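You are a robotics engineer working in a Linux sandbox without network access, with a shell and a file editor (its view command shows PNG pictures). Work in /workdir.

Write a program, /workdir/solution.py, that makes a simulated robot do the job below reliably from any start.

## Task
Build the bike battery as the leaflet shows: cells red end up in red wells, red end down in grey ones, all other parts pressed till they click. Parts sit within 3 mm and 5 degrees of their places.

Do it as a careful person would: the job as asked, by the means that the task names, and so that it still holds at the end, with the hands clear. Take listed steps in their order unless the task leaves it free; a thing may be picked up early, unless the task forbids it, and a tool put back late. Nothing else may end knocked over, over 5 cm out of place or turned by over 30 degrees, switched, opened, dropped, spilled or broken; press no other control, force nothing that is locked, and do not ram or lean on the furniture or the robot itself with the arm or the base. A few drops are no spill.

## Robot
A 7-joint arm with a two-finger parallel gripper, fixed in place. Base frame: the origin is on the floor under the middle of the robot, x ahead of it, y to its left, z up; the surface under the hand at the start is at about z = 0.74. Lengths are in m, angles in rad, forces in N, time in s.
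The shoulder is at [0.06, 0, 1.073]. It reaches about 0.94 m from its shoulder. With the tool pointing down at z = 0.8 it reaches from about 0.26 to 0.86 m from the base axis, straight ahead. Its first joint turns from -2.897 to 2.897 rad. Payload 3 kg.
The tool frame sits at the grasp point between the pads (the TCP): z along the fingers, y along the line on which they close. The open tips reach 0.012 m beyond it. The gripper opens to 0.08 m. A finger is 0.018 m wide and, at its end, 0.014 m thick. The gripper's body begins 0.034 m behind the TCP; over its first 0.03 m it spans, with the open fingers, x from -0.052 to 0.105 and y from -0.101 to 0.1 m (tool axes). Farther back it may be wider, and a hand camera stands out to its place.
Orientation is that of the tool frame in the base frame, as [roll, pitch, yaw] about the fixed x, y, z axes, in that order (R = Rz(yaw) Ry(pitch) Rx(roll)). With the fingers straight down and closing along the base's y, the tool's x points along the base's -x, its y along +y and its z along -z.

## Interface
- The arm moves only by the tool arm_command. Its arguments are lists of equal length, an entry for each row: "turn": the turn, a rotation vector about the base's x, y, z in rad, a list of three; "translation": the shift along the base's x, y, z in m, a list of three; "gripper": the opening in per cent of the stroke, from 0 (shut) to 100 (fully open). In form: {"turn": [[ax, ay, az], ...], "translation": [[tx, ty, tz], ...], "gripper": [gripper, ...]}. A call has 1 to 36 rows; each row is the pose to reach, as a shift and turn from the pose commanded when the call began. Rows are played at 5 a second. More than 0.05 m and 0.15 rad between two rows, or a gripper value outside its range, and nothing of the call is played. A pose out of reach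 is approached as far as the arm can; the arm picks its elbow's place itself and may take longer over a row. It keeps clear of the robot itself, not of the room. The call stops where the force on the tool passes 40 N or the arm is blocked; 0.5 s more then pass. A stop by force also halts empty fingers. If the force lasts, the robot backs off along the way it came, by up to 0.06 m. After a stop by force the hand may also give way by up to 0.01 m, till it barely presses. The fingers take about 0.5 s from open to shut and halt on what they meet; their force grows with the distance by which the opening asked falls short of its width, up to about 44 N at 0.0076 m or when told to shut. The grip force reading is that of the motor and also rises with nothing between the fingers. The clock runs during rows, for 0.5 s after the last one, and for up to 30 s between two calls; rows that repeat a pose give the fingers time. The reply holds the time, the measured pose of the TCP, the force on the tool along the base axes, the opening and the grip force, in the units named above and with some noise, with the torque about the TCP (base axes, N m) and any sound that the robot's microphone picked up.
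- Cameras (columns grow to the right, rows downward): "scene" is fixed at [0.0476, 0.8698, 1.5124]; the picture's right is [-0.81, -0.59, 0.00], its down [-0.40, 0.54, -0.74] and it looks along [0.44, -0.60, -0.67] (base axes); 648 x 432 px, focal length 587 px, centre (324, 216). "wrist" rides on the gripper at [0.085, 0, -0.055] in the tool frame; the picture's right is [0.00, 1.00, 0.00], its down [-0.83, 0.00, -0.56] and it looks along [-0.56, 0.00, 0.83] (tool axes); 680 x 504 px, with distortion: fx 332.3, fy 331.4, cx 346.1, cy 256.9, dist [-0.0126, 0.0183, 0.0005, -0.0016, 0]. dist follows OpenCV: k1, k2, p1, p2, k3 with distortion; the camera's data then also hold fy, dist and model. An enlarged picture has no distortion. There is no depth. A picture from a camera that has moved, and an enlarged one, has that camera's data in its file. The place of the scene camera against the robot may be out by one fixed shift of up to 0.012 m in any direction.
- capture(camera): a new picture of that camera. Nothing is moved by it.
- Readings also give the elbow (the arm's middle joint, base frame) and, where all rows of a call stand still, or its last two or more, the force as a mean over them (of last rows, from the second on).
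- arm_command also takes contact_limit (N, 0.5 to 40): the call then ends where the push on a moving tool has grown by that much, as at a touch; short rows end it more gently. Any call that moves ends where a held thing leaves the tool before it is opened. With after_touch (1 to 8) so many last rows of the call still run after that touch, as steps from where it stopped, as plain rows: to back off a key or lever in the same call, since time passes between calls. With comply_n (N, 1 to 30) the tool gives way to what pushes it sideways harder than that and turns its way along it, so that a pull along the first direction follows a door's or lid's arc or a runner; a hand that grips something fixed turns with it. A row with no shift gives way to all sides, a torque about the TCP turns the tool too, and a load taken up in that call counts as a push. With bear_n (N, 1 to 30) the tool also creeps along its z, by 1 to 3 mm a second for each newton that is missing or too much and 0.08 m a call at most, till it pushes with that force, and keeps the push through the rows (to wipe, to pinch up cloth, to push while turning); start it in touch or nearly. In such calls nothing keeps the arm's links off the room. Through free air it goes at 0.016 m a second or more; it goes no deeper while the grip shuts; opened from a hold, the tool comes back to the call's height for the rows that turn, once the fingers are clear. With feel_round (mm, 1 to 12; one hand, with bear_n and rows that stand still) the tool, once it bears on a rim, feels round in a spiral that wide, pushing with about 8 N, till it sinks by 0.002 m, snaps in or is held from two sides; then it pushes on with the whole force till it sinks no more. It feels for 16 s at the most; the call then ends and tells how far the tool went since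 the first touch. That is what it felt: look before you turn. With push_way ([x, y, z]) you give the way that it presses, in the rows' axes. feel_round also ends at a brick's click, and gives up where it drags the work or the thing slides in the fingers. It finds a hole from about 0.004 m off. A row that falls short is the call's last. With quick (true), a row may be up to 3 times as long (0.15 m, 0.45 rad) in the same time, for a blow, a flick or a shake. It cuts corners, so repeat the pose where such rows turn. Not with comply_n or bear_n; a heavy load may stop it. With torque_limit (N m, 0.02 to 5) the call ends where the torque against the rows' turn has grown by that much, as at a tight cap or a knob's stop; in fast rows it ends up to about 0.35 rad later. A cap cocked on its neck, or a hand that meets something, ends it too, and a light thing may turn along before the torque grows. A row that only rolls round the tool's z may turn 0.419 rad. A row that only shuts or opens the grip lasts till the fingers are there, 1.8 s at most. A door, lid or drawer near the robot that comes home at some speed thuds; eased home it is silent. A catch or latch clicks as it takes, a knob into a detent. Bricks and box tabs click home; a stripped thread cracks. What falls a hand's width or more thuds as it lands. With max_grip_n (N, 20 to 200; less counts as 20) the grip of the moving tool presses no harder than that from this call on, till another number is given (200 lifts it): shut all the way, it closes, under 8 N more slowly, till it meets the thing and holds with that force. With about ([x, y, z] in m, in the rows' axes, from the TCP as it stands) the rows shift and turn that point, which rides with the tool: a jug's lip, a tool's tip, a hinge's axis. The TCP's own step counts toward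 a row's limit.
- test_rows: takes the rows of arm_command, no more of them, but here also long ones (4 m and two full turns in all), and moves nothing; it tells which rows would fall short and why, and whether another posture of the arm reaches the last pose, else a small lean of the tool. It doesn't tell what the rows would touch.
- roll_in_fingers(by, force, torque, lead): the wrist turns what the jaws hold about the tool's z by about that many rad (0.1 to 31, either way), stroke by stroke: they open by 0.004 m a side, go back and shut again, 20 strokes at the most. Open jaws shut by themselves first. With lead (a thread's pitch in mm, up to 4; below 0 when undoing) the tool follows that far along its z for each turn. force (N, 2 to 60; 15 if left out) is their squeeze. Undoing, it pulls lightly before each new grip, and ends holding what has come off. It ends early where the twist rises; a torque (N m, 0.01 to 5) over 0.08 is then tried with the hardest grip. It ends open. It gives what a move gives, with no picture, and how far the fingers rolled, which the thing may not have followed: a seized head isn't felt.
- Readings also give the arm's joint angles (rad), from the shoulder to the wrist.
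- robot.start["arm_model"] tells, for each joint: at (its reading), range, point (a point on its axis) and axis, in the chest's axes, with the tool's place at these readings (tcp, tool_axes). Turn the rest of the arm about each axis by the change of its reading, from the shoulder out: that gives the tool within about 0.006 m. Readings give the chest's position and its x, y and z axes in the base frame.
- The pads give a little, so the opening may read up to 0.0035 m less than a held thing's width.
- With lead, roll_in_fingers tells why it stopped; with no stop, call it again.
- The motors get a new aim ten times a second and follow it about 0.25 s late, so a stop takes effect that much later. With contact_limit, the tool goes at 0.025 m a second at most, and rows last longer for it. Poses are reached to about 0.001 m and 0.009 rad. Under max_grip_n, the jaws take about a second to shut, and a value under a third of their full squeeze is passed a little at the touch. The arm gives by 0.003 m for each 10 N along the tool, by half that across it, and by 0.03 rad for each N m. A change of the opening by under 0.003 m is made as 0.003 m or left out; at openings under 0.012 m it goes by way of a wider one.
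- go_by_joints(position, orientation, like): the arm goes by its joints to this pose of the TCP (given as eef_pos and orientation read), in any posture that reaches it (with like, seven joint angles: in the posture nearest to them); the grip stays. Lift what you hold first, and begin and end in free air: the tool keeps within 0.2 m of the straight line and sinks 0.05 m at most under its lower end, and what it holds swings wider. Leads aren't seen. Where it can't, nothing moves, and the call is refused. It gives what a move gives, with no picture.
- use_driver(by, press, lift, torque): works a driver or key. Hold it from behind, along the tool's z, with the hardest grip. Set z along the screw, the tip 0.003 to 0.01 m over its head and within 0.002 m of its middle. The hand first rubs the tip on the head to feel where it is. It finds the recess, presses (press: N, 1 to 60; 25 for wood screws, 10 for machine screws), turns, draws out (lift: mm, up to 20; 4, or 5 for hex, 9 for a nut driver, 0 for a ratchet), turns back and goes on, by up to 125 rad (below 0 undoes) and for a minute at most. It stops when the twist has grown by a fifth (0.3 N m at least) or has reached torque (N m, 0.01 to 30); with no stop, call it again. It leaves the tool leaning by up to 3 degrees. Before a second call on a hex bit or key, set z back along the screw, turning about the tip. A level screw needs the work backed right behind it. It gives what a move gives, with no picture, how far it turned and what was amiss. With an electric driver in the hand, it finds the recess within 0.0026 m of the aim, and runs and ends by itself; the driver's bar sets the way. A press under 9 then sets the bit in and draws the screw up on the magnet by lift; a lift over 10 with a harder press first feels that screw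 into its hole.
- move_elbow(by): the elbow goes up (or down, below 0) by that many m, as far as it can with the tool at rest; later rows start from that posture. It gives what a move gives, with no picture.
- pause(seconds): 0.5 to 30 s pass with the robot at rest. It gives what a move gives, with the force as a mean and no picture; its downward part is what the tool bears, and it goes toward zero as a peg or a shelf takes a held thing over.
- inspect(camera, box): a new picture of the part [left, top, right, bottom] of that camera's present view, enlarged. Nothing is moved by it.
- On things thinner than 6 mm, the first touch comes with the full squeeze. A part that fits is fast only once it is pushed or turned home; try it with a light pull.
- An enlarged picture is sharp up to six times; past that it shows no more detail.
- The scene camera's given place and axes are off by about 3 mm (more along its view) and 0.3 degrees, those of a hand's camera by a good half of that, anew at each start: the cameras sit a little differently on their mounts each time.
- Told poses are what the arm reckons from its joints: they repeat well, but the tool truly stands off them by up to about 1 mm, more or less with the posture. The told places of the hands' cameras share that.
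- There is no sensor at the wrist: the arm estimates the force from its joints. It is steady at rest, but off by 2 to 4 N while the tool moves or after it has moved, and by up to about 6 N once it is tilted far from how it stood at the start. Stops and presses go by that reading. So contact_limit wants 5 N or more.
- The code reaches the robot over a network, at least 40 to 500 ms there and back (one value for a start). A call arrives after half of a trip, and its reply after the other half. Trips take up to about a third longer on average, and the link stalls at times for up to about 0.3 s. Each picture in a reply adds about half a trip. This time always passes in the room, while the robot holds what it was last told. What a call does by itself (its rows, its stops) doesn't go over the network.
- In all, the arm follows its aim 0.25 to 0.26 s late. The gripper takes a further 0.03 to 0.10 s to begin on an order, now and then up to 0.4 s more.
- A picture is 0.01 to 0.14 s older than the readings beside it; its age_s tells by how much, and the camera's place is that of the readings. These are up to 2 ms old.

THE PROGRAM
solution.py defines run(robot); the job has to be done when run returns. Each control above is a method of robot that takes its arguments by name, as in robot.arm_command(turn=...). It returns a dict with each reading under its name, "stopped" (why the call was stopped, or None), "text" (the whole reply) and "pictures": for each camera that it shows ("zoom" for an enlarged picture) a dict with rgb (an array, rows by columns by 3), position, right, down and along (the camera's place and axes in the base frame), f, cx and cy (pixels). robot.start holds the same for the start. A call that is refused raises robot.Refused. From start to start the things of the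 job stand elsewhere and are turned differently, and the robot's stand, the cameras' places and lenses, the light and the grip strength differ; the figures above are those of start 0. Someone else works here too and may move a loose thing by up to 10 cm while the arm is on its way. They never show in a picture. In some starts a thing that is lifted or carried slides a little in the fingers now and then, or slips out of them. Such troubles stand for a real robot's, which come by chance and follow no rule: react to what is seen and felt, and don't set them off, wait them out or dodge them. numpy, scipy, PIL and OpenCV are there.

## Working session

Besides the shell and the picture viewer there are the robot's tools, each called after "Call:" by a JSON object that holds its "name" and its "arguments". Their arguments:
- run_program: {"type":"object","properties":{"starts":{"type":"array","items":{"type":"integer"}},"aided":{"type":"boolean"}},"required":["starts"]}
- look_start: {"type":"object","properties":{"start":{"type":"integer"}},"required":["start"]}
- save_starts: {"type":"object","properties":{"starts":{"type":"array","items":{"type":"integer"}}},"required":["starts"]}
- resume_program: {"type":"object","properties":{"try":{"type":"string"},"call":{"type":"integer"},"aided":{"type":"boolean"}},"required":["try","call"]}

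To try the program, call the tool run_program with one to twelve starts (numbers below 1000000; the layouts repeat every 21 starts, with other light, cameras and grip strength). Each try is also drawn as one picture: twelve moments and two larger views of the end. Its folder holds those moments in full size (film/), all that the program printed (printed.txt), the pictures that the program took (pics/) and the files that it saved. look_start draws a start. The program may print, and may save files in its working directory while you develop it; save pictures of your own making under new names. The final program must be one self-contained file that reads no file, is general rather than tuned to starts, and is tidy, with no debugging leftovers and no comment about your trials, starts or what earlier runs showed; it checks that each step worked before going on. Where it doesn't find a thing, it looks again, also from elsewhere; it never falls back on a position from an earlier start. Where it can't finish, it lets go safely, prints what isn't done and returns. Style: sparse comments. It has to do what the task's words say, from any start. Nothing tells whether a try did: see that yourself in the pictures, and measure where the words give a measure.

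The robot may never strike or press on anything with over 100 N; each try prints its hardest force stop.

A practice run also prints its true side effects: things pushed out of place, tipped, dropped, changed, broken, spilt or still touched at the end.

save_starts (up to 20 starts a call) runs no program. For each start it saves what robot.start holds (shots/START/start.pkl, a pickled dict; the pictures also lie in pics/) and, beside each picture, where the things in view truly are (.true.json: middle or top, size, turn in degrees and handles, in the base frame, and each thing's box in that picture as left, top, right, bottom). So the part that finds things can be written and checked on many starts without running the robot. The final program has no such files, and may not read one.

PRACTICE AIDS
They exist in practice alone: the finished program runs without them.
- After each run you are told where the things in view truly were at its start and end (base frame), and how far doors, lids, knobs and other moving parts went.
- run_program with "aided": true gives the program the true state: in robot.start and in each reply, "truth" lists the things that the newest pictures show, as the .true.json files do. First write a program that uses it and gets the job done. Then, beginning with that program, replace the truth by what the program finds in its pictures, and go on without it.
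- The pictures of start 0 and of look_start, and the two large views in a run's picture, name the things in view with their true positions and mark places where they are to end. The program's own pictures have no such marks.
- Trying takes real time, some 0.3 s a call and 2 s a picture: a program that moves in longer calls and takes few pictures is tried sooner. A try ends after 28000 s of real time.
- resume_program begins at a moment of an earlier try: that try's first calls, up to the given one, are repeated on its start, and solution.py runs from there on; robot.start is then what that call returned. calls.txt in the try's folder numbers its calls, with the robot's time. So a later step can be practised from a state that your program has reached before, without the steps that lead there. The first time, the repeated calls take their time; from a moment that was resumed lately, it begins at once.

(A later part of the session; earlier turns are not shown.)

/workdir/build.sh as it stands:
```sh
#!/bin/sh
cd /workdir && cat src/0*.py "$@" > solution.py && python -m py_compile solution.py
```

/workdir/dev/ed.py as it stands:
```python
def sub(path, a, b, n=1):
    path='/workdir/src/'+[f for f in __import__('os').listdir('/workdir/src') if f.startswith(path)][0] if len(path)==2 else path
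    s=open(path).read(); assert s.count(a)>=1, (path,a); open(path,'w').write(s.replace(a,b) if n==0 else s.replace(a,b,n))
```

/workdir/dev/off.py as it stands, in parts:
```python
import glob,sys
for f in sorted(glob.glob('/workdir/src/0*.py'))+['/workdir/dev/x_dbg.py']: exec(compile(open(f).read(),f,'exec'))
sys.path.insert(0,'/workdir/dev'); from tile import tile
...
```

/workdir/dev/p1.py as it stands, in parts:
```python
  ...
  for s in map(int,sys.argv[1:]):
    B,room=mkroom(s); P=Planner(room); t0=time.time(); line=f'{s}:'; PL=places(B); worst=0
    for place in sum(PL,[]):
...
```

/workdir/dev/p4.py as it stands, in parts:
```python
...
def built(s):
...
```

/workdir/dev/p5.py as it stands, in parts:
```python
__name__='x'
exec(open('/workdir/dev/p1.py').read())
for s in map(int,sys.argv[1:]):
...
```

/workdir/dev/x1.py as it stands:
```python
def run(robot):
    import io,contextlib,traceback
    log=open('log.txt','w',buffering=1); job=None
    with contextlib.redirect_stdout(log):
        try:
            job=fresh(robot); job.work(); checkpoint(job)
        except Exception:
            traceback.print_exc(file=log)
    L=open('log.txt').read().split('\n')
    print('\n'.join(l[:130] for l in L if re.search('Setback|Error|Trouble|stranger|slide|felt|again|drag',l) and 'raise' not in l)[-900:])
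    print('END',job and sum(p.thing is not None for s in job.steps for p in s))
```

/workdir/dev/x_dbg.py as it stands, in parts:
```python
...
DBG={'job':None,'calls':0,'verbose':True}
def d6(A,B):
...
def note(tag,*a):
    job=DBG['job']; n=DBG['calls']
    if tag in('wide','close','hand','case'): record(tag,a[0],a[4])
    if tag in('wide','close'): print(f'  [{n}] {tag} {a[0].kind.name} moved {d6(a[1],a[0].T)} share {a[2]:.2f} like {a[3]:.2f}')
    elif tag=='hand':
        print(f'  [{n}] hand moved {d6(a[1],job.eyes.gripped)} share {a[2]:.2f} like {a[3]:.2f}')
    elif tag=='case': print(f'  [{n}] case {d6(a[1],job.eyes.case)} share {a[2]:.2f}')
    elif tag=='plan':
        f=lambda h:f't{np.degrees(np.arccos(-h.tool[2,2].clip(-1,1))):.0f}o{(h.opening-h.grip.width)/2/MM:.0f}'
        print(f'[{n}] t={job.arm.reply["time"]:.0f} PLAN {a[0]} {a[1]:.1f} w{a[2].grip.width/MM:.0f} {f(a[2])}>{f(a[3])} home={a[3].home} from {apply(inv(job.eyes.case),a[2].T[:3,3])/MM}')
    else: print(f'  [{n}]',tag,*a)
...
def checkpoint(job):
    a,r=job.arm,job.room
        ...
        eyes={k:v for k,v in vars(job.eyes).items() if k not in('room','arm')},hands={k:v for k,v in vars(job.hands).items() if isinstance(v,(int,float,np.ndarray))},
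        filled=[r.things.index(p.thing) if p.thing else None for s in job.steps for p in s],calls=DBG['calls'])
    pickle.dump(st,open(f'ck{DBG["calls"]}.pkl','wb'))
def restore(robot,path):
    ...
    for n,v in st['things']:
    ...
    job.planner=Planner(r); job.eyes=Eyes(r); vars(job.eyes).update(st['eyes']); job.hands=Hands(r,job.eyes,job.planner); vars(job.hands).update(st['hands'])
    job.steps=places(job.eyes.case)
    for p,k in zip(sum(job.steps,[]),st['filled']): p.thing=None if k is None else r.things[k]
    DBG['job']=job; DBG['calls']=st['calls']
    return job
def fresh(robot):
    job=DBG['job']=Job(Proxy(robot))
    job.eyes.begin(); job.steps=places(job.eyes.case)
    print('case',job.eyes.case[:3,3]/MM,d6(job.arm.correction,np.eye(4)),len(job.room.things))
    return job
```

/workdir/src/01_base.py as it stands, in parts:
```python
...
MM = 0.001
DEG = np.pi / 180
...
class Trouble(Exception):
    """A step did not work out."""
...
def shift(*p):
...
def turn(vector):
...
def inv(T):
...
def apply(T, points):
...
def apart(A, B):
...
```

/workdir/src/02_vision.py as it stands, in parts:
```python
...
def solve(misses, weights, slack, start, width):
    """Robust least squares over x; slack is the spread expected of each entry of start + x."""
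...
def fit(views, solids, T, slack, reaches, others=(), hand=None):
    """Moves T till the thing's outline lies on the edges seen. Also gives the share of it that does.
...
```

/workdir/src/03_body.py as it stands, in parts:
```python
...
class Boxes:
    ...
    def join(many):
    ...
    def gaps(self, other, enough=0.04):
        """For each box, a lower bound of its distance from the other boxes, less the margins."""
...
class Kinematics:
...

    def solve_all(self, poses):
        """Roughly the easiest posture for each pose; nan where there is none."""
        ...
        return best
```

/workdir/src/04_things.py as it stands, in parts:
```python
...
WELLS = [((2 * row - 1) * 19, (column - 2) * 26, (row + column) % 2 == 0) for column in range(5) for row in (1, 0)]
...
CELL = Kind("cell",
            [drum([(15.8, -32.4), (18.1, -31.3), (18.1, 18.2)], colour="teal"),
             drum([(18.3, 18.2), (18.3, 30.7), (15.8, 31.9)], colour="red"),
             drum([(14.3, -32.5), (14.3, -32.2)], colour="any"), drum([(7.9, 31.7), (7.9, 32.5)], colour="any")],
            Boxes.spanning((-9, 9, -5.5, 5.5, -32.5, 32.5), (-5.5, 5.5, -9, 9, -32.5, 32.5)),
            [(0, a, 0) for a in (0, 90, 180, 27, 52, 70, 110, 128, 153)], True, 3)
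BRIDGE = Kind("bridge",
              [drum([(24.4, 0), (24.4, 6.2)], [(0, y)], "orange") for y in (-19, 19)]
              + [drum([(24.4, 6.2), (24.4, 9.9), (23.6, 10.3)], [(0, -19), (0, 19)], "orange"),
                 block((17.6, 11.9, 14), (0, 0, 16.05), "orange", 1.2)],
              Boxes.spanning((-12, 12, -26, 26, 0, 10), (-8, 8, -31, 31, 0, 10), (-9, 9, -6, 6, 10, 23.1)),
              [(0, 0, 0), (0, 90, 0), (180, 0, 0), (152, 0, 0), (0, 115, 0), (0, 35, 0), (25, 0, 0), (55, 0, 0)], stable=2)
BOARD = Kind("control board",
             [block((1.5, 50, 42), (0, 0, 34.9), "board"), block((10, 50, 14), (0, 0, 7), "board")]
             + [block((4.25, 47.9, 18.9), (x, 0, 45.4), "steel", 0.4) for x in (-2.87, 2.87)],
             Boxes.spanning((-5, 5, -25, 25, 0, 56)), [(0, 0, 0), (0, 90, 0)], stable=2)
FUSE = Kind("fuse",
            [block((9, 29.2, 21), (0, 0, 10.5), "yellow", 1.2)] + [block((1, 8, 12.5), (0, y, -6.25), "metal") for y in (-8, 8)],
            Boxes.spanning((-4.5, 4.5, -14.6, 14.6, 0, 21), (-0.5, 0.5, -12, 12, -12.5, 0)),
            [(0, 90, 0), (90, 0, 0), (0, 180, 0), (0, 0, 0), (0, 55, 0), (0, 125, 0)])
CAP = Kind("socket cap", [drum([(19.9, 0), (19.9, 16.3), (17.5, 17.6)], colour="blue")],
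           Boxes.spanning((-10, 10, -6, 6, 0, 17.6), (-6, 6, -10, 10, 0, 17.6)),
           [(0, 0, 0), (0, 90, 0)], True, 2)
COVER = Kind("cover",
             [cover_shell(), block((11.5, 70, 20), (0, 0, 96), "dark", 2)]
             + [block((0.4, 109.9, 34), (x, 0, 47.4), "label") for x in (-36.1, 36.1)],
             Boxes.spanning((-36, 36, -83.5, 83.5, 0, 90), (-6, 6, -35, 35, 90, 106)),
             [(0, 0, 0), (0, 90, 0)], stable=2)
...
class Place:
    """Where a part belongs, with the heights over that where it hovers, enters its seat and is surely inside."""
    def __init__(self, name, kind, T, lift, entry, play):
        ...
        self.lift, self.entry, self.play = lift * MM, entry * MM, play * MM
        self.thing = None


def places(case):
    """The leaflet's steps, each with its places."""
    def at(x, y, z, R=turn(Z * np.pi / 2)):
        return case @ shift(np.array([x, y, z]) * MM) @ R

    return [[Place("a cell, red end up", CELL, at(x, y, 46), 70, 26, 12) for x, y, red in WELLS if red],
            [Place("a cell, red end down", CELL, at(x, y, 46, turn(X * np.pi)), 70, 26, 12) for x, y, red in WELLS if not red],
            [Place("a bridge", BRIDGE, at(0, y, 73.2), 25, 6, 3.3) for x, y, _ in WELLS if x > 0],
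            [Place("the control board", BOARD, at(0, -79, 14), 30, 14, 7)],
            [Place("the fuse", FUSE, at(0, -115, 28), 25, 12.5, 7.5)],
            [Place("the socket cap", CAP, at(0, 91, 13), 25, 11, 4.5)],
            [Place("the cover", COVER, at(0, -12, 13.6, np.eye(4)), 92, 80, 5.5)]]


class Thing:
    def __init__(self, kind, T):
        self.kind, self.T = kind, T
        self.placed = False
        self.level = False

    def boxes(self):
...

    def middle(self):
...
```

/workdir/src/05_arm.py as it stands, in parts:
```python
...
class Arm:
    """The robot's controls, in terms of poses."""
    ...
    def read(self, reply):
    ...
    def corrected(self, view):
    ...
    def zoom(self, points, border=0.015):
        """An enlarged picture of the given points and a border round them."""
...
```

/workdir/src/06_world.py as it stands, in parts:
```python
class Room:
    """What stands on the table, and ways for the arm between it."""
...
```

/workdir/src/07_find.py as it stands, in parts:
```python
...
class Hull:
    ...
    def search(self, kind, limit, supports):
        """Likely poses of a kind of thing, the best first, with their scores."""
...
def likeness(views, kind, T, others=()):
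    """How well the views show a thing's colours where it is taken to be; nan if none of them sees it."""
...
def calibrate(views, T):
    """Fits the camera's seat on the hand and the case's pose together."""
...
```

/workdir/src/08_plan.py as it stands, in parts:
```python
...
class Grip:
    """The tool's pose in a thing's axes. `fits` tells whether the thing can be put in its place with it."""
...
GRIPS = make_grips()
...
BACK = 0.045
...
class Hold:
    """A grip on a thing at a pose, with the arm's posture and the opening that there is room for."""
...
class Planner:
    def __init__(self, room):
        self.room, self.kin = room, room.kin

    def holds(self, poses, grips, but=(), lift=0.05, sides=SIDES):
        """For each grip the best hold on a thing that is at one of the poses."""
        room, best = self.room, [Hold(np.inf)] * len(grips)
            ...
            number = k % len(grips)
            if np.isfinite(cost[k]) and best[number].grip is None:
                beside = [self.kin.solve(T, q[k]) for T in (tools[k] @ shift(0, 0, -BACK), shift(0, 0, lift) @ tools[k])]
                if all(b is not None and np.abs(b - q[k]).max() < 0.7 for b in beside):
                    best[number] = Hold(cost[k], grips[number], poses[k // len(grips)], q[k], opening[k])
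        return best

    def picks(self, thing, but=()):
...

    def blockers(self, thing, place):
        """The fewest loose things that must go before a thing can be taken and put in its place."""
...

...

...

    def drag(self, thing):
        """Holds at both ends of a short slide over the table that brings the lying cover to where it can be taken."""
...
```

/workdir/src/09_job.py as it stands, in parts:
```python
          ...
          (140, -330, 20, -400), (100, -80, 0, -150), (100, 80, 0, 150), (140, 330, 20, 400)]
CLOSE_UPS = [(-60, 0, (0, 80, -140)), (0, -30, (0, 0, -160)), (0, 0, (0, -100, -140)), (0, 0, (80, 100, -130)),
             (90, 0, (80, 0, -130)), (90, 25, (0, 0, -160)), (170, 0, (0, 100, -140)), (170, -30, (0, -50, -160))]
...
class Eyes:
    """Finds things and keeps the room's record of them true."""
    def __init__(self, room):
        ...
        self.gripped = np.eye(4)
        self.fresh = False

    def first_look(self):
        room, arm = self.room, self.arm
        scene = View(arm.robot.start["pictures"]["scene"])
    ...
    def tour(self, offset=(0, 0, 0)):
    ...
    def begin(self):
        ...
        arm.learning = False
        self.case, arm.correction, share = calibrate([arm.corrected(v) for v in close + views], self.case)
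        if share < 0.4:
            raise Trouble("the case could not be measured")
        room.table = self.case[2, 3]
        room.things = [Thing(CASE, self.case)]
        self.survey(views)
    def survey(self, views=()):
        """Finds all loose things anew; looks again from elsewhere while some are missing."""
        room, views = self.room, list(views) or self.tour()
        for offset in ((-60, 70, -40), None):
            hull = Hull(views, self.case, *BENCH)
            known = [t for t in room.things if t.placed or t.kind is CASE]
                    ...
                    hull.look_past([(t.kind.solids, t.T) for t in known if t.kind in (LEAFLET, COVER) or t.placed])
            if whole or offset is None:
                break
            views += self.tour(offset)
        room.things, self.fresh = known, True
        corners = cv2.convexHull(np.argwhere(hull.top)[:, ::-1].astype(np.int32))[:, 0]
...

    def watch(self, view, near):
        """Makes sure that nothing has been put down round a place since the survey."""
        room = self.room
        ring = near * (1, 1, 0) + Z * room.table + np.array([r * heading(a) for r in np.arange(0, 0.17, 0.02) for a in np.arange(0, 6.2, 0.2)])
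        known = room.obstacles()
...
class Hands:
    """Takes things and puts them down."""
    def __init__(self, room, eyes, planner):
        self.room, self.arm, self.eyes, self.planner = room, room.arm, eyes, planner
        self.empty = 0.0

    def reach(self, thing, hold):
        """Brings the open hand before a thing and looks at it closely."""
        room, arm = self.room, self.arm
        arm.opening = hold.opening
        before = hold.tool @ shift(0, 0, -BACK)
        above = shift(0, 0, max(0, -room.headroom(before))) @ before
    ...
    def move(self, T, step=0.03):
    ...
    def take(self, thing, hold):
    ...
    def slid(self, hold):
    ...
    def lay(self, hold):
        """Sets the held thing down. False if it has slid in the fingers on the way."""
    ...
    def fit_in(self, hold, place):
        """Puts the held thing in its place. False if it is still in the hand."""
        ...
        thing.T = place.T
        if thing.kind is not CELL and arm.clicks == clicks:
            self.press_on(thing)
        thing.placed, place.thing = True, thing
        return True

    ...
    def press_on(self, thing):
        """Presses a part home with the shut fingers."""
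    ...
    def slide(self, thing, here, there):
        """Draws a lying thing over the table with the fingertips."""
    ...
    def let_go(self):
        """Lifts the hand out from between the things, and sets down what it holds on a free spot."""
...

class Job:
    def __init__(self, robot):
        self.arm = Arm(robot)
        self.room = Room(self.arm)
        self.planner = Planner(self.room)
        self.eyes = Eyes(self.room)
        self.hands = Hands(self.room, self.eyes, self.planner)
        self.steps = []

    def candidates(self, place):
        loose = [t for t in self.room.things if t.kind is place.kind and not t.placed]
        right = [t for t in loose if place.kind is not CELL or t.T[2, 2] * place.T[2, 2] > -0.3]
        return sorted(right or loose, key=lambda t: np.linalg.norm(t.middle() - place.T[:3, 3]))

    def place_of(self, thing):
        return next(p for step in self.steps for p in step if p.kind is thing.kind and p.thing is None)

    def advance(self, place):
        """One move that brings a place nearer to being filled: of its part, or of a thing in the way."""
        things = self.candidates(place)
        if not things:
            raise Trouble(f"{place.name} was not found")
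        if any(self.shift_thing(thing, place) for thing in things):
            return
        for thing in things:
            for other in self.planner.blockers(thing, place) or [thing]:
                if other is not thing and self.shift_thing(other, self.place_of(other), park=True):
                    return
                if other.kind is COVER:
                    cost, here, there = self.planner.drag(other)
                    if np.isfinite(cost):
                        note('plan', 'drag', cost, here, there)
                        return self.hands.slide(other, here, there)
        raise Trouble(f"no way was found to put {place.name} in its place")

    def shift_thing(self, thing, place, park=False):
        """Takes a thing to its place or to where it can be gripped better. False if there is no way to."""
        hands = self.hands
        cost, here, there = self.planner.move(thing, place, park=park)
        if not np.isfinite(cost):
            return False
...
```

```bash
cd /workdir && python - <<'E'
exec(open('dev/ed.py').read())
sub('03','''    def solve_all(self, poses):''','''    def follows(self, q, poses):
        """Through how many of the poses the arm gets from a posture without a jump."""
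        for count, T in enumerate(poses):
            q, last = self.solve(T, q), q
            if q is None or np.abs(q - last).max() > 0.7:
                return count
        return len(poses)

    def solve_all(self, poses):''')
sub('08','''            if np.isfinite(cost[k]) and best[number].grip is None:
                beside = [self.kin.solve(T, q[k]) for T in (tools[k] @ shift(0, 0, -BACK), shift(0, 0, lift) @ tools[k])]
                if all(b is not None and np.abs(b - q[k]).max() < 0.7 for b in beside):
                    best[number] = Hold(cost[k], grips[number], poses[k // len(grips)], q[k], opening[k])
        return best
''','''            if cost[k] < best[number].cost:
                total = cost[k] + self.access(tools[k], q[k], lift)
                if total < best[number].cost:
                    best[number] = Hold(total, grips[number], poses[k // len(grips)], q[k], opening[k])
        return best

    def access(self, tool, q, lift):
        """The cost of coming to a pose from behind and from above; it grows where that has failed more than once."""
        ways = [[shift(0, 0, up) @ T for up in (0, 0.04, 0.08)] for T in (tool @ shift(0, 0, -BACK), shift(0, 0, lift) @ tool)]
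        failures = sum(far < 0.015 and turned < 20 * DEG for far, turned in (apart(tool, T) for T in self.failed))
        return max((np.inf, 3, 1, 0)[self.kin.follows(q, way)] for way in ways) + 2 * max(failures - 1, 0)
''')
sub('08','''        self.room, self.kin = room, room.kin

    def holds''','''        self.room, self.kin = room, room.kin
        self.failed = []

    def holds''')
sub('08','''    def blockers(self''','''    def lying_in(self, place):
        """The loose things that lie in a place or in the way down to it."""
        shaft = place.kind.boxes.at([shift(0, 0, k * place.lift) @ place.T for k in (0, 0.5, 1)])
        return [t for t in self.room.things if t.kind in GRIPS and not t.placed and t.boxes().gaps(shaft).min() < 0.5 * MM]

    def blockers(self''')

s=open('src/09_job.py').read()
a=s.index('class Job:')
s=s[:a]+'''class Job:
    def __init__(self, robot):
        self.arm = Arm(robot)
        self.room = Room(self.arm)
        self.planner = Planner(self.room)
        self.eyes = Eyes(self.room)
        self.hands = Hands(self.room, self.eyes, self.planner)
        self.setbacks = (Trouble, robot.Refused)
        self.places = []

    def candidates(self, place):
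        """The parts that could fill a place, the handiest first. Cells are turned over only if there are no others."""
        loose = [t for t in self.room.things if t.kind is place.kind and not t.placed]
        right = [t for t in loose if place.kind is not CELL or facing(t, place) >= 0]
        return sorted(right or loose, key=lambda t: (-facing(t, place), np.linalg.norm(t.middle() - place.T[:3, 3])))

    def park(self, thing):
        """Takes a thing out of the way, ready for its own place."""
        empty = [p for p in self.places if p.kind is thing.kind and p.thing is None]
        return self.shift_thing(thing, max(empty, key=lambda p: facing(thing, p)), park=True)

    def advance(self, place):
        """One move that brings a place nearer to being filled: of its part, or of a thing in the way."""
        things = self.candidates(place)
        if not things:
            raise Trouble(f"{place.name} was not found")
        strays = self.planner.lying_in(place)
        if len(strays) > 1 or strays and strays[0] not in things:
            if any(self.park(stray) for stray in strays):
                return
        elif any(self.shift_thing(thing, place) for thing in strays or things):
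            return
        for thing in strays or things:
            for other in self.planner.blockers(thing, place) or [thing]:
                if other is not thing and self.park(other):
                    return
                if other.kind is COVER:
                    cost, here, there = self.planner.drag(other)
                    if np.isfinite(cost):
                        note('plan', 'drag', cost, here, there)
                        return self.hands.slide(other, here, there)
        raise Trouble(f"no way was found to put {place.name} in its place")

    def shift_thing(self, thing, place, park=False):
        """Takes a thing to its place or to where it can be gripped better. False if there is no way to."""
        hands = self.hands
        cost, here, there = self.planner.move(thing, place, park=park)
        if not np.isfinite(cost):
            return False
        note('plan', place.name, cost, here, there)
        hands.take(thing, here)
        for attempt in range(7):
            if hands.slid(there) or attempt == 4:
                grip = Grip(inv(self.room.in_hand), there.grip.width, 0, there.grip.fits)
                cost, _, there = self.planner.move(thing, place, grip, park or attempt >= 4)
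                if not np.isfinite(cost):
                    break
                note('plan', 'again', cost, there, there)
            if hands.fit_in(there, place) if there.home else hands.lay(there):
                return True
        raise Trouble(f"the {thing.kind.name} could not be put down")

    def retry(self, action):
        for attempt in range(3):
            try:
                return action()
            except self.setbacks as trouble:
                print(f"Setback: {trouble}.")
                if attempt == 2:
                    raise

    def recover(self):
        """Frees the hand and looks at everything again. A cell that stands rightly in a well may stay there."""
        self.hands.let_go()
        self.eyes.survey()
        for place in (p for p in self.places if p.kind is CELL and p.thing is None):
            for cell in self.candidates(place):
                if facing(cell, place) > 0 and np.linalg.norm(cell.middle() - place.T[:3, 3]) < 5 * MM:
                    place.fill(cell)

    def fill(self, place):
        setbacks = 0
        for _ in range(20):
            checkpoint(self)
            try:
                if place.thing is None:
                    self.advance(place)
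            except self.setbacks as trouble:
                print(f"Setback: {trouble}.")
                setbacks += 1
                if setbacks > 6:
                    break
                self.planner.failed.append(self.hands.target)
                self.retry(self.recover)
            if place.thing:
                return
        raise Trouble(f"{place.name} could not be put in its place")

    def work(self):
        if not self.places:
            self.retry(self.eyes.begin)
            self.places = places(self.eyes.case)
        for place in self.places:
            self.fill(place)

    def finish(self):
        try:
            self.retry(self.hands.let_go)
        except self.setbacks:
            print("The hand could not be got clear.")
        left = [p.name for p in self.places if p.thing is None] if self.places else ["everything"]
        print("Not done: " + "; ".join(left) + "." if left else "The battery is built.")


def run(robot):
    job = Job(robot)
    try:
        job.work()
    except Exception as error:
        print(f"Stopped: {error}.")
    job.finish()
'''
open('src/09_job.py','w').write(s)
sub('04','''        self.thing = None

''','''        self.thing = None

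    def fill(self, thing):
        thing.T, thing.placed, self.thing = self.T, True, thing

''')
s=open('src/04_things.py').read()
a=s.index('def places('); b=s.index('class Thing')
s=s[:a]+'''def places(case):
    """All places, in the leaflet's order."""
    def at(x, y, z, R=turn(Z * np.pi / 2)):
        return case @ shift(np.array([x, y, z]) * MM) @ R

    return [*(Place("a cell, red end up", CELL, at(x, y, 46), 70, 26, 12) for x, y, red in WELLS if red),
            *(Place("a cell, red end down", CELL, at(x, y, 46, turn(X * np.pi)), 70, 26, 12) for x, y, red in WELLS if not red),
            *(Place("a bridge", BRIDGE, at(0, y, 73.2), 25, 6, 3.3) for x, y, _ in WELLS if x > 0),
            Place("the control board", BOARD, at(0, -79, 14), 30, 14, 7),
            Place("the fuse", FUSE, at(0, -115, 28), 25, 12.5, 7.5),
            Place("the socket cap", CAP, at(0, 91, 13), 25, 11, 4.5),
            Place("the cover", COVER, at(0, -12, 13.6, np.eye(4)), 92, 80, 5.5)]


def facing(thing, place):
    """1 for a thing that stands the way up that a place wants, -1 if it is upside down, 0 if it lies."""
    return round(thing.T[2, 2] * place.T[2, 2])


'''+s[b:]
open('src/04_things.py','w').write(s)
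sub('09','''        self.empty = 0.0
''','''        self.empty = 0.0
        self.target = np.eye(4)
''')
sub('09','''        arm.opening = hold.opening
        before =''','''        arm.opening, self.target = hold.opening, hold.tool
        before =''')
sub('09','''        room = self.room
        above = shift(0, 0, height) @ hold.T''','''        room, self.target = self.room, hold.tool
        above = shift(0, 0, height) @ hold.T''')
sub('09','''        if thing.kind is not CELL and arm.clicks == clicks:
            self.press_on(thing)
        thing.placed, place.thing = True, thing
''','''        if thing.kind is CELL:
            eyes.audit(arm.zoom(apply(thing.T, CELL.points), 0.005), thing)
        elif arm.clicks == clicks:
            self.press_on(thing)
        place.fill(thing)
''')
sub('09','''    def watch(self''','''    def audit(self, view, cell):
        """Makes sure that a cell stands in its well, and the right way up."""
        others = self.others(cell)
        T, share = fit([view], CELL.solids, cell.T, (0.001, 0.001, 0.0005, 0.02, 0.02, 0), np.array([3, 2, 1.2]) * MM, others)
        right, wrong = (np.nan_to_num(likeness([view], CELL, T @ turn(X * a), others)) for a in (0, np.pi))
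        note('audit', cell, T, share, right, view, wrong)
        if share < 0.3 or right <= wrong:
            raise Trouble("a cell does not stand in its well as it should")

    def watch(self''')
sub('09','''        self.case, arm.correction, share = calibrate([arm.corrected(v) for v in close + views], self.case)
        if share < 0.4:
            raise Trouble("the case could not be measured")
        room.table = self.case[2, 3]
''','''        case, correction, share = calibrate([arm.corrected(v) for v in close + views], self.case)
        if share < 0.4:
            raise Trouble("the case could not be measured")
        self.case, arm.correction, room.table = case, correction, case[2, 3]
''')
sub('09','''        for offset in ((-60, 70, -40), None):
''','''        for last in (False, True):
''')
sub('09','''            if whole or offset is None:
                break
            views += self.tour(offset)
''','''            if whole or last:
                break
            self.detours += 1
            views += self.tour(DETOURS[self.detours % len(DETOURS)])
''')
sub('09','''        self.fresh = False

    def first''','''        self.fresh = False
        self.detours = 0

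    def first''')
sub('09','CLOSE_UPS = ','DETOURS = [(70, 0, -90), (-60, 70, -40), (30, -90, -70), (-20, 140, -90)]\nCLOSE_UPS = ')
# dev helpers
sub('dev/x_dbg.py',"if tag in('wide','close','hand','case'): record","if tag in('wide','close','hand','case','audit'): record")
sub('dev/x_dbg.py',"    elif tag=='hand':","    elif tag=='audit': print(f'  [{n}] audit {d6(a[1],a[0].T)} share {a[2]:.2f} right {a[3]:.2f} wrong {a[5]:.2f}')\n    elif tag=='hand':")
sub('dev/x_dbg.py',"for s in job.steps for p in s],calls","for p in job.places],failed=job.planner.failed,calls")
sub('dev/x_dbg.py',"job.steps=places(job.eyes.case)\n    for p,k in zip(sum(job.steps,[]),st['filled'])","job.places=places(job.eyes.case); job.setbacks=(Trouble,robot.Refused); job.planner.failed=st.get('failed',[])\n    for p,k in zip(job.places,st['filled'])")
sub('dev/x_dbg.py',"job.eyes.begin(); job.steps=places(job.eyes.case)","job.retry(job.eyes.begin); job.places=places(job.eyes.case)")
sub('dev/p1.py',"PL=places(B)","PL=[places(B)]")
open('dev/x1.py','w').write('''def run(robot):
    import io,contextlib,traceback
    log=open('log.txt','w',buffering=1)
    with contextlib.redirect_stdout(log):
        try:
            job=begin(robot); job.work(); checkpoint(job)
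        except Exception:
            traceback.print_exc(file=log)
        DBG['job'].finish()
    L=open('log.txt').read().split('\\n')
    print('\\n'.join(l[:110] for l in L if re.search('Setback|Error|Trouble|stranger|felt|drag|DROP|Not done|is built',l) and 'raise' not in l)[-900:])
begin=fresh
''')
E
export OMP_NUM_THREADS=1 OPENBLAS_NUM_THREADS=1
(timeout 560 python dev/p1.py 0 1 2 3 4 5 6 7 8 9 > /tmp/a.txt 2>&1 &  timeout 560 python dev/p1.py 10 11 12 13 14 15 16 17 18 19 > /tmp/b.txt 2>&1; wait); cat /tmp/a.txt /tmp/b.txt | cut -c1-520
```

```text
0: 0.0 0.0 0.0 0.0 0.9 1.2 1.2 1.2 1.2 1.2 b0.0 b0.6 b0.2 b0.0 b0.1 ard(2.3 w50 t0o8>t0o8) use(1.9 w29 t23o8>t67o8) cap(1.2 w20 t23o8>t23o8) verDRAG[-0.02 -0.01  0.  ]20(5.1 w34 t20o2>t20o2)(4.4 w70 t30o5>t60o5)(0.0 w12 t0o8>t0o8) 63s 30s
1: 0.0 0.0 0.0 0.1 0.6 1.2 1.2 1.2 1.2 1.2 b0.1 b0.0 b0.0 b(2.9 w12 t15o8>t15o8 askew) b0.9 ard(2.3 w50 t0o8>t0o8) use(1.9 w29 t23o8>t67o8) cap(1.2 w20 t23o8>t23o8) ver(9.7 w3 t35o8>t35o8)(4.4 w70 t45o5>t45o5)(0.0 w12 t0o8>t0o8) 43s 10s
2: 0.2 0.0 0.0 0.0 0.2 1.2 1.2 1.2 1.2 1.2 b0.2 b0.2 b0.0 b0.0 b1.2 ard(2.3 w50 t0o8>t0o8) use(2.9 w29 t15o8>t75o8) cap(1.2 w20 t23o8>t23o8) ver(5.3 w70 t15o5>t75o5)(0.0 w12 t0o8>t0o8) 32s 11s
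3: 0.0 0.0 0.0 0.2 2.3 1.2 1.2 1.2 1.2 1.2 b0.0 b0.0 b0.0 b0.0 b0.0 ard(2.3 w50 t0o8>t0o8) use(1.9 w29 t23o8>t67o8) cap(1.2 w20 t23o8>t23o8) ver(0.0 w12 t0o8>t0o8) 19s 2s
4: 0.1 0.0 0.0 0.0 2.1 1.2 1.2 1.2 1.2 1.2 b0.8 b0.2 b0.0 b0.0 b0.0 ard(2.3 w50 t0o8>t0o8) use(7.3 w34 t0o8>t0o8)(1.9 w29 t23o8>t67o8) cap(1.2 w20 t23o8>t23o8) ver(4.5 w70 t30o5>t60o5)(0.0 w12 t0o8>t0o8) 46s 13s
5: 0.0 0.0 0.0 0.0 0.0 1.2 1.2 1.2 1.2 1.2 b0.2 b0.0 b0.0 b(3.3 w12 t30o8>t30o8 askew) b0.0 ard(2.3 w50 t0o8>t0o8) use(1.9 w29 t23o8>t67o8) cap(1.2 w20 t23o8>t23o8) ver(11.0 w3 t35o8>t35o8)(5.4 w70 t45o5>t45o5)(1.1 w12 t15o8>t15o8) 43s 11s
6: 0.0 0.0 0.0 0.0 0.2 1.2 1.2 1.2 1.2 1.2 b0.0 b0.0 b0.0 b0.5 b1.0 ard(2.3 w50 t0o8>t0o8) use(7.3 w29 t0o8>t0o8 tray)(2.7 w29 t40o8>t50o8) cap(1.2 w20 t23o8>t23o8) ver(9.7 w3 t35o8>t35o8)(4.4 w70 t45o5>t45o5)(0.0 w12 t0o8>t0o8) 52s 13s
7: 0.0 0.0 0.0 0.3 0.5 1.2 1.2 1.2 1.2 1.2 b0.0 b0.0 b0.0 b0.6 b0.0 ard(2.3 w50 t0o8>t0o8) use(3.8 w29 t30o8>t60o8) cap<1cover(4.9 w70 t15o5>t75o5)(1.2 w20 t23o8>t23o8) ver(0.0 w12 t0o8>t0o8) 37s 17s
8: 0.0 0.0 0.0 0.7 (2.5 w18 t15o8>t75o8) 1.2 1.2 1.2 1.2 1.2 b0.3 b0.0 b0.0 b0.0 b0.0 ard(2.3 w50 t0o8>t0o8) use(2.4 w29 t23o8>t67o8) cap<1cover(5.0 w70 t15o5>t75o5)(1.2 w20 t23o8>t23o8) ver(0.0 w12 t0o8>t0o8) 40s 18s
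9: 0.0 0.0 0.0 0.0 0.1 1.2 1.2 1.2 1.2 1.2 b0.1 b0.0 b0.0 b0.0 b0.0 ard(2.3 w50 t0o8>t0o8) use(3.5 w29 t15o8>t75o8) cap<1cover(4.5 w70 t15o5>t75o5)(1.2 w20 t23o8>t23o8) ver(0.0 w12 t0o8>t0o8) 38s 18s
10: 0.0 0.0 0.0 0.0 0.8 1.2 1.2 1.2 1.2 1.2 b0.0 b0.0 b0.0 b0.6 b0.0 ard(2.4 w50 t15o8>t15o8) use(1.9 w29 t23o8>t67o8) cap(1.2 w20 t23o8>t23o8) ver(4.4 w70 t30o5>t60o5)(0.0 w12 t0o8>t0o8) 31s 10s
11: 0.0 0.0 0.5 1.2 1.8 1.2 1.2 1.3 1.3 1.9 b1.0 b0.0 b0.0 b(4.2 w18 t15o8>t15o8)0.0 b0.1 ard(2.3 w50 t0o8>t0o8) use(2.6 w29 t30o8>t60o8) cap(1.3 w20 t23o8>t23o8) ver(9.7 w3 t35o8>t35o8)(4.4 w70 t45o5>t45o5)(0.0 w12 t0o8>t0o8) 57s 13s
12: 0.3 0.0 0.0 0.0 0.1 1.2 1.2 1.2 1.2 1.2 b0.3 b0.0 b0.0 b0.0 b0.0 ard(2.3 w50 t0o8>t0o8) use(3.4 w29 t40o8>t50o8) cap(1.2 w20 t23o8>t23o8) ver(9.7 w3 t35o8>t35o8)(4.4 w70 t45o5>t45o5)(0.0 w12 t0o8>t0o8) 43s 10s
13: 0.0 0.0 0.0 0.2 1.7 1.2 1.2 1.2 1.2 1.2 b0.0 b0.0 b0.0 b0.0 b0.5 ard(2.3 w50 t0o8>t0o8) use(2.3 w29 t23o8>t67o8) cap(1.2 w20 t23o8>t23o8) ver(4.5 w70 t15o5>t75o5)(0.0 w12 t0o8>t0o8) 31s 10s
14: 0.0 0.0 0.2 0.3 0.5 1.2 1.2 1.2 1.2 1.2 b0.0 b0.0 b0.0 b0.0 b(4.2 w18 t15o8>t15o8)0.0 ard(2.3 w50 t0o8>t0o8) use(7.8 w34 t0o8>t0o8)(1.8 w29 t23o8>t67o8) cap(1.6 w20 t23o8>t23o8) verDRAG[ 0.01 -0.01  0.  ]0(5.2 w34 t0o2>t0o2)(10.1 w3 t35o8>t35o8)(4.4 w70 t45o5>t45o5)(0.0 w12 t0o8>t0o8) 79s 16s
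15: 0.0 0.0 0.0 0.0 0.2 1.2 1.2 1.2 1.2 1.4 b0.0 b0.7 b0.0 b0.0 b0.0 ard(2.3 w50 t0o8>t0o8) use(1.9 w29 t23o8>t67o8) cap(1.2 w20 t23o8>t23o8) verDRAG[-0.02 -0.01  0.  ]20(6.7 w34 t40o2>t40o2)(9.7 w3 t35o8>t35o8)(4.4 w70 t45o5>t45o5)(0.0 w12 t0o8>t0o8) 54s 11s
16: 0.2 0.0 0.0 0.0 0.6 1.2 1.2 1.2 1.2 1.2 b0.6 b0.0 b0.0 b0.0 b0.0 ard(2.3 w50 t0o8>t0o8) use(7.6 w34 t23o8>t23o8)(1.8 w29 t23o8>t67o8) cap(1.2 w20 t23o8>t23o8) ver(10.7 w3 t35o8>t35o8)(5.5 w70 t30o5>t60o5)(1.1 w12 t15o8>t15o8) 56s 13s
17: 0.0 (2.7 w18 t6o8>t60o8) 0.0 0.0 <1cover(6.0 w70 t15o5>t75o5)2.2 1.2 1.2 1.2 1.2 1.2 b0.0 b0.0 b2.1 b0.0 b0.1 ard(2.3 w50 t0o8>t0o8) use(7.8 w29 t22o8>t22o8)(1.8 w29 t23o8>t67o8) cap(1.4 w20 t23o8>t23o8) ver(0.0 w12 t0o8>t0o8) 53s 18s
18: 0.2 0.0 0.0 0.0 0.1 1.2 1.2 1.2 1.2 1.2 b0.0 b0.0 b0.0 b0.0 b0.9 ard(2.3 w50 t0o8>t0o8) use(2.7 w29 t23o8>t67o8) cap(1.2 w20 t23o8>t23o8) ver(9.7 w3 t35o8>t35o8)(4.4 w70 t45o5>t45o5)(0.0 w12 t0o8>t0o8) 41s 10s
19: 0.0 0.0 0.0 0.0 0.0 1.2 1.2 1.2 1.2 1.2 b0.0 b0.0 b0.0 b0.0 b0.0 ard(2.4 w50 t15o8>t15o8) use(2.0 w29 t23o8>t67o8) cap(1.2 w20 t23o8>t23o8) verDRAG[-0.02  0.01  0.  ]0(5.3 w34 t20o2>t20o2)(9.7 w3 t35o8>t35o8)(4.4 w70 t45o5>t45o5)(0.0 w12 t0o8>t0o8) 71s 26s
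```

```bash
cd /workdir && ./build.sh dev/x_dbg.py dev/x1.py
```

```text
(no output)
```

Call:
{"name": "run_program", "arguments": {"starts": [5,7,12,13,14,15]}}

```text
start 5: the program ran to its end; ended at 740 s after 512 calls; force stops 0; side effects: none; picture: runs/018_start5/film.png
truly, at the start (base frame, m): battery cell middle [0.446, 0.547, 0.772], turned 69.0 degrees; battery cell middle [0.635, 0.474, 0.772], turned -84.0 degrees; battery cell middle [0.526, 0.428, 0.776], turned -16.0 degrees; battery cell middle [0.574, 0.428, 0.776], turned 21.0 degrees; battery cell middle [0.404, 0.311, 0.772], turned -70.0 degrees; battery cell middle [0.574, 0.38, 0.776], turned 95.0 degrees; battery cell middle [0.526, 0.332, 0.776], turned 132.0 degrees; battery cell middle [0.574, 0.332, 0.776], turned 169.0 degrees; battery cell middle [0.665, 0.139, 0.772], turned 41.0 degrees; battery cell middle [0.574, 0.284, 0.776], turned -117.0 degrees; cell bridge middle [0.439, -0.167, 0.751], turned 137.0 degrees; cell bridge middle [0.633, 0.015, 0.751], turned -101.0 degrees; cell bridge middle [0.405, 0.035, 0.751], turned 60.0 degrees; cell bridge middle [0.453, -0.367, 0.751], turned 153.0 degrees; cell bridge middle [0.604, -0.348, 0.751], turned 3.0 degrees; control board middle [0.664, -0.088, 0.776], turned -83.0 degrees
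truly, at the end (base frame, m): plug-in fuse middle [0.541, -0.022, 0.772], turned -92.0 degrees; battery hood middle [0.54, 0.081, 0.808], turned -90.0 degrees; battery base middle [0.54, 0.081, 0.762], turned -90.0 degrees; parts holder middle [0.668, -0.118, 0.751], turned -83.0 degrees; cell holder middle [0.55, 0.38, 0.752], turned -90.0 degrees; leaflet middle [0.875, -0.056, 0.873], turned -76.0 degrees
  [418] felt [ 0.35  0.6   4.94 -0.16 -0.12 -2.07] [-0.5 -1.2  2.5]
The battery is built.

start 7: the program ran to its end; ended at 808 s after 549 calls; force stops 1, the hardest at 40 N; side effects: none; picture: runs/018_start7/film.png
truly, at the start (base frame, m): battery cell middle [0.499, 0.689, 0.772], turned 45.0 degrees; battery cell middle [0.547, 0.633, 0.772], turned 175.0 degrees; battery cell middle [0.572, 0.519, 0.776], turned -17.0 degrees; battery cell middle [0.62, 0.518, 0.776], turned 20.0 degrees; battery cell middle [0.521, 0.494, 0.772], turned -2.0 degrees; battery cell middle [0.619, 0.47, 0.776], turned 94.0 degrees; battery cell middle [0.57, 0.423, 0.776], turned 131.0 degrees; battery cell middle [0.618, 0.422, 0.776], turned 168.0 degrees; battery cell middle [0.513, 0.151, 0.772], turned 129.0 degrees; battery cell middle [0.617, 0.374, 0.776], turned -118.0 degrees; cell bridge middle [0.459, -0.004, 0.751], turned -17.0 degrees; cell bridge middle [0.767, 0.166, 0.751], turned 86.0 degrees; cell bridge middle [0.625, -0.17, 0.751], turned 10.0 degrees; cell bridge middle [0.794, -0.054, 0.751], turned -152.0 degrees; cell bridge middle [0.469, -0.272, 0.751], turned -87.0 degrees; control board middle [0.587, -0.009, 0.776], turned -92.0 degrees
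truly, at the end (base frame, m): plug-in fuse middle [0.59, 0.077, 0.773], turned -90.0 degrees; battery hood middle [0.589, 0.18, 0.808], turned -90.0 degrees; battery base middle [0.589, 0.18, 0.762], turned -90.0 degrees; parts holder middle [0.586, -0.039, 0.751], turned -92.0 degrees; cell holder middle [0.595, 0.471, 0.752], turned -91.0 degrees; leaflet middle [0.961, 0.252, 0.873], turned -82.0 degrees
Setback: the arm was stopped on its way (stopped in row 4: the held thing left the tool; the commanded pose is
The battery is built.

start 12: the program ran to its end; ended at 883 s after 523 calls; force stops 0; side effects: none; picture: runs/018_start12/film.png
truly, at the start (base frame, m): battery cell middle [0.454, 0.485, 0.772], turned 81.0 degrees; battery cell middle [0.662, 0.484, 0.772], turned -68.0 degrees; battery cell middle [0.528, 0.376, 0.776], turned -13.0 degrees; battery cell middle [0.576, 0.379, 0.776], turned 24.0 degrees; battery cell middle [0.431, 0.234, 0.772], turned -139.0 degrees; battery cell middle [0.579, 0.331, 0.776], turned 98.0 degrees; battery cell middle [0.533, 0.28, 0.776], turned 135.0 degrees; battery cell middle [0.581, 0.283, 0.776], turned 172.0 degrees; battery cell middle [0.401, 0.086, 0.772], turned 73.0 degrees; battery cell middle [0.584, 0.235, 0.776], turned -114.0 degrees; cell bridge middle [0.441, -0.276, 0.751], turned 74.0 degrees; cell bridge middle [0.699, 0.083, 0.751], turned -46.0 degrees; cell bridge middle [0.416, 0.012, 0.751], turned -131.0 degrees; cell bridge middle [0.653, -0.3, 0.751], turned -101.0 degrees; cell bridge middle [0.439, -0.38, 0.751], turned 134.0 degrees; control board middle [0.632, -0.151, 0.776], turned -80.0 degrees
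truly, at the end (base frame, m): socket cap middle [0.539, 0.133, 0.763], turned 169.0 degrees; battery hood middle [0.539, 0.03, 0.808], turned 90.0 degrees; battery base middle [0.539, 0.03, 0.762], turned -90.0 degrees; parts holder middle [0.637, -0.18, 0.751], turned -80.0 degrees; cell holder middle [0.555, 0.33, 0.752], turned -87.0 degrees; leaflet middle [0.903, -0.025, 0.873], turned -90.0 degrees
  [424] felt [1.62 3.06 5.35 0.1  1.22 0.54] [-1.   2.1  0.3]
The battery is built.

start 13: the program ran to its end; ended at 705 s after 491 calls; force stops 0; side effects: none; picture: runs/018_start13/film.png
truly, at the start (base frame, m): battery cell middle [0.669, -0.483, 0.772], turned -15.0 degrees; battery cell middle [0.474, -0.758, 0.772], turned 146.0 degrees; battery cell middle [0.528, -0.526, 0.776], turned -106.0 degrees; battery cell middle [0.528, -0.574, 0.776], turned -69.0 degrees; battery cell middle [0.385, -0.455, 0.772], turned -110.0 degrees; battery cell middle [0.48, -0.574, 0.776], turned 5.0 degrees; battery cell middle [0.432, -0.526, 0.776], turned 42.0 degrees; battery cell middle [0.432, -0.574, 0.776], turned 79.0 degrees; battery cell middle [0.209, -0.397, 0.772], turned -169.0 degrees; battery cell middle [0.384, -0.574, 0.776], turned 153.0 degrees; cell bridge middle [-0.249, -0.586, 0.751], turned 73.0 degrees; cell bridge middle [0.13, -0.667, 0.751], turned -50.0 degrees; cell bridge middle [-0.011, -0.46, 0.751], turned 87.0 degrees; cell bridge middle [-0.194, -0.528, 0.751], turned 79.0 degrees; cell bridge middle [-0.278, -0.42, 0.751], turned -166.0 degrees; control board middle [-0.017, -0.653, 0.776], turned -178.0 degrees
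truly, at the end (base frame, m): plug-in fuse middle [0.076, -0.541, 0.772], turned -180.0 degrees; battery hood middle [0.179, -0.541, 0.808], turned -180.0 degrees; battery base middle [0.179, -0.541, 0.762], turned -180.0 degrees; parts holder middle [-0.047, -0.654, 0.751], turned -178.0 degrees; cell holder middle [0.48, -0.55, 0.752], turned 180.0 degrees; leaflet middle [0.11, -0.902, 0.873], turned -178.0 degrees
The battery is built.

start 14: the program ran to its end; ended at 944 s after 594 calls; force stops 0; side effects: none; picture: runs/018_start14/film.png
truly, at the start (base frame, m): battery cell middle [0.235, 0.806, 0.772], turned -63.0 degrees; battery cell middle [0.175, 0.778, 0.776], turned -8.0 degrees; battery cell middle [0.175, 0.71, 0.776], turned 29.0 degrees; battery cell middle [0.209, 0.744, 0.776], turned 66.0 degrees; battery cell middle [0.25, 0.5, 0.772], turned -72.0 degrees; battery cell middle [0.243, 0.71, 0.776], turned 140.0 degrees; battery cell middle [0.243, 0.642, 0.776], turned 177.0 degrees; battery cell middle [0.407, 0.725, 0.772], turned -138.0 degrees; battery cell middle [0.191, 0.609, 0.772], turned -25.0 degrees; battery cell middle [0.311, 0.642, 0.776], turned -72.0 degrees; cell bridge middle [0.486, 0.246, 0.751], turned -7.0 degrees; cell bridge middle [0.767, 0.41, 0.751], turned 129.0 degrees; cell bridge middle [0.79, 0.211, 0.751], turned -52.0 degrees; cell bridge middle [0.588, 0.304, 0.751], turned -148.0 degrees; cell bridge middle [0.704, 0.289, 0.751], turned 168.0 degrees; control board middle [0.64, 0.421, 0.776], turned -45.0 degrees
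truly, at the end (base frame, m): plug-in fuse middle [0.505, 0.401, 0.772], turned -45.0 degrees; battery hood middle [0.432, 0.473, 0.808], turned 135.0 degrees; battery base middle [0.432, 0.473, 0.762], turned -45.0 degrees; parts holder middle [0.661, 0.4, 0.751], turned -45.0 degrees; cell holder middle [0.226, 0.693, 0.752], turned -45.0 degrees; leaflet middle [0.745, 0.675, 0.873], turned -49.0 degrees
Setback: the fuse is not where it was.
  [460] felt [ 0.37  1.86  1.07 -1.22  0.06 -0.04] [-4.2 -0.7  1.8]
Setback: the fingers met something on the way to the socket cap.
[515] t=777 PLAN drag 5.2 w34 t0o2>t0o2 home=False from [97.84 45.98 36.3 ]
The battery is built.

start 15: the program ran to its end; ended at 813 s after 528 calls; force stops 0; side effects: none; picture: runs/018_start15/film.png
truly, at the start (base frame, m): battery cell middle [0.434, 0.501, 0.772], turned 143.0 degrees; battery cell middle [0.679, 0.491, 0.772], turned -107.0 degrees; battery cell middle [0.575, 0.543, 0.776], turned -16.0 degrees; battery cell middle [0.623, 0.543, 0.776], turned 21.0 degrees; battery cell middle [0.488, 0.404, 0.772], turned 13.0 degrees; battery cell middle [0.623, 0.495, 0.776], turned 95.0 degrees; battery cell middle [0.575, 0.447, 0.776], turned 132.0 degrees; battery cell middle [0.623, 0.447, 0.776], turned 169.0 degrees; battery cell middle [0.493, 0.247, 0.772], turned -27.0 degrees; battery cell middle [0.624, 0.399, 0.776], turned -117.0 degrees; cell bridge middle [0.433, 0.272, 0.751], turned -30.0 degrees; cell bridge middle [0.469, 0.161, 0.751], turned 59.0 degrees; cell bridge middle [0.724, -0.169, 0.751], turned 18.0 degrees; cell bridge middle [0.546, -0.318, 0.751], turned -61.0 degrees; cell bridge middle [0.489, 0.034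, 0.751], turned -136.0 degrees; control board middle [0.718, 0.033, 0.776], turned -87.0 degrees
truly, at the end (base frame, m): plug-in fuse middle [0.59, 0.078, 0.772], turned -90.0 degrees; battery hood middle [0.59, 0.181, 0.808], turned -90.0 degrees; battery base middle [0.59, 0.181, 0.762], turned -90.0 degrees; parts holder middle [0.719, 0.003, 0.751], turned -87.0 degrees; leaflet middle [0.91, 0.064, 0.873], turned -78.0 degrees; cell holder middle [0.599, 0.495, 0.752], turned -90.0 degrees
  [422] felt [-0.02  1.48  5.85 -0.18 -0.06 -0.22] [ 0.   1.6 -1.1]
[454] t=655 PLAN drag 6.7 w34 t40o2>t40o2 home=False from [247.2  180.03  36.3 ]
The battery is built.
```

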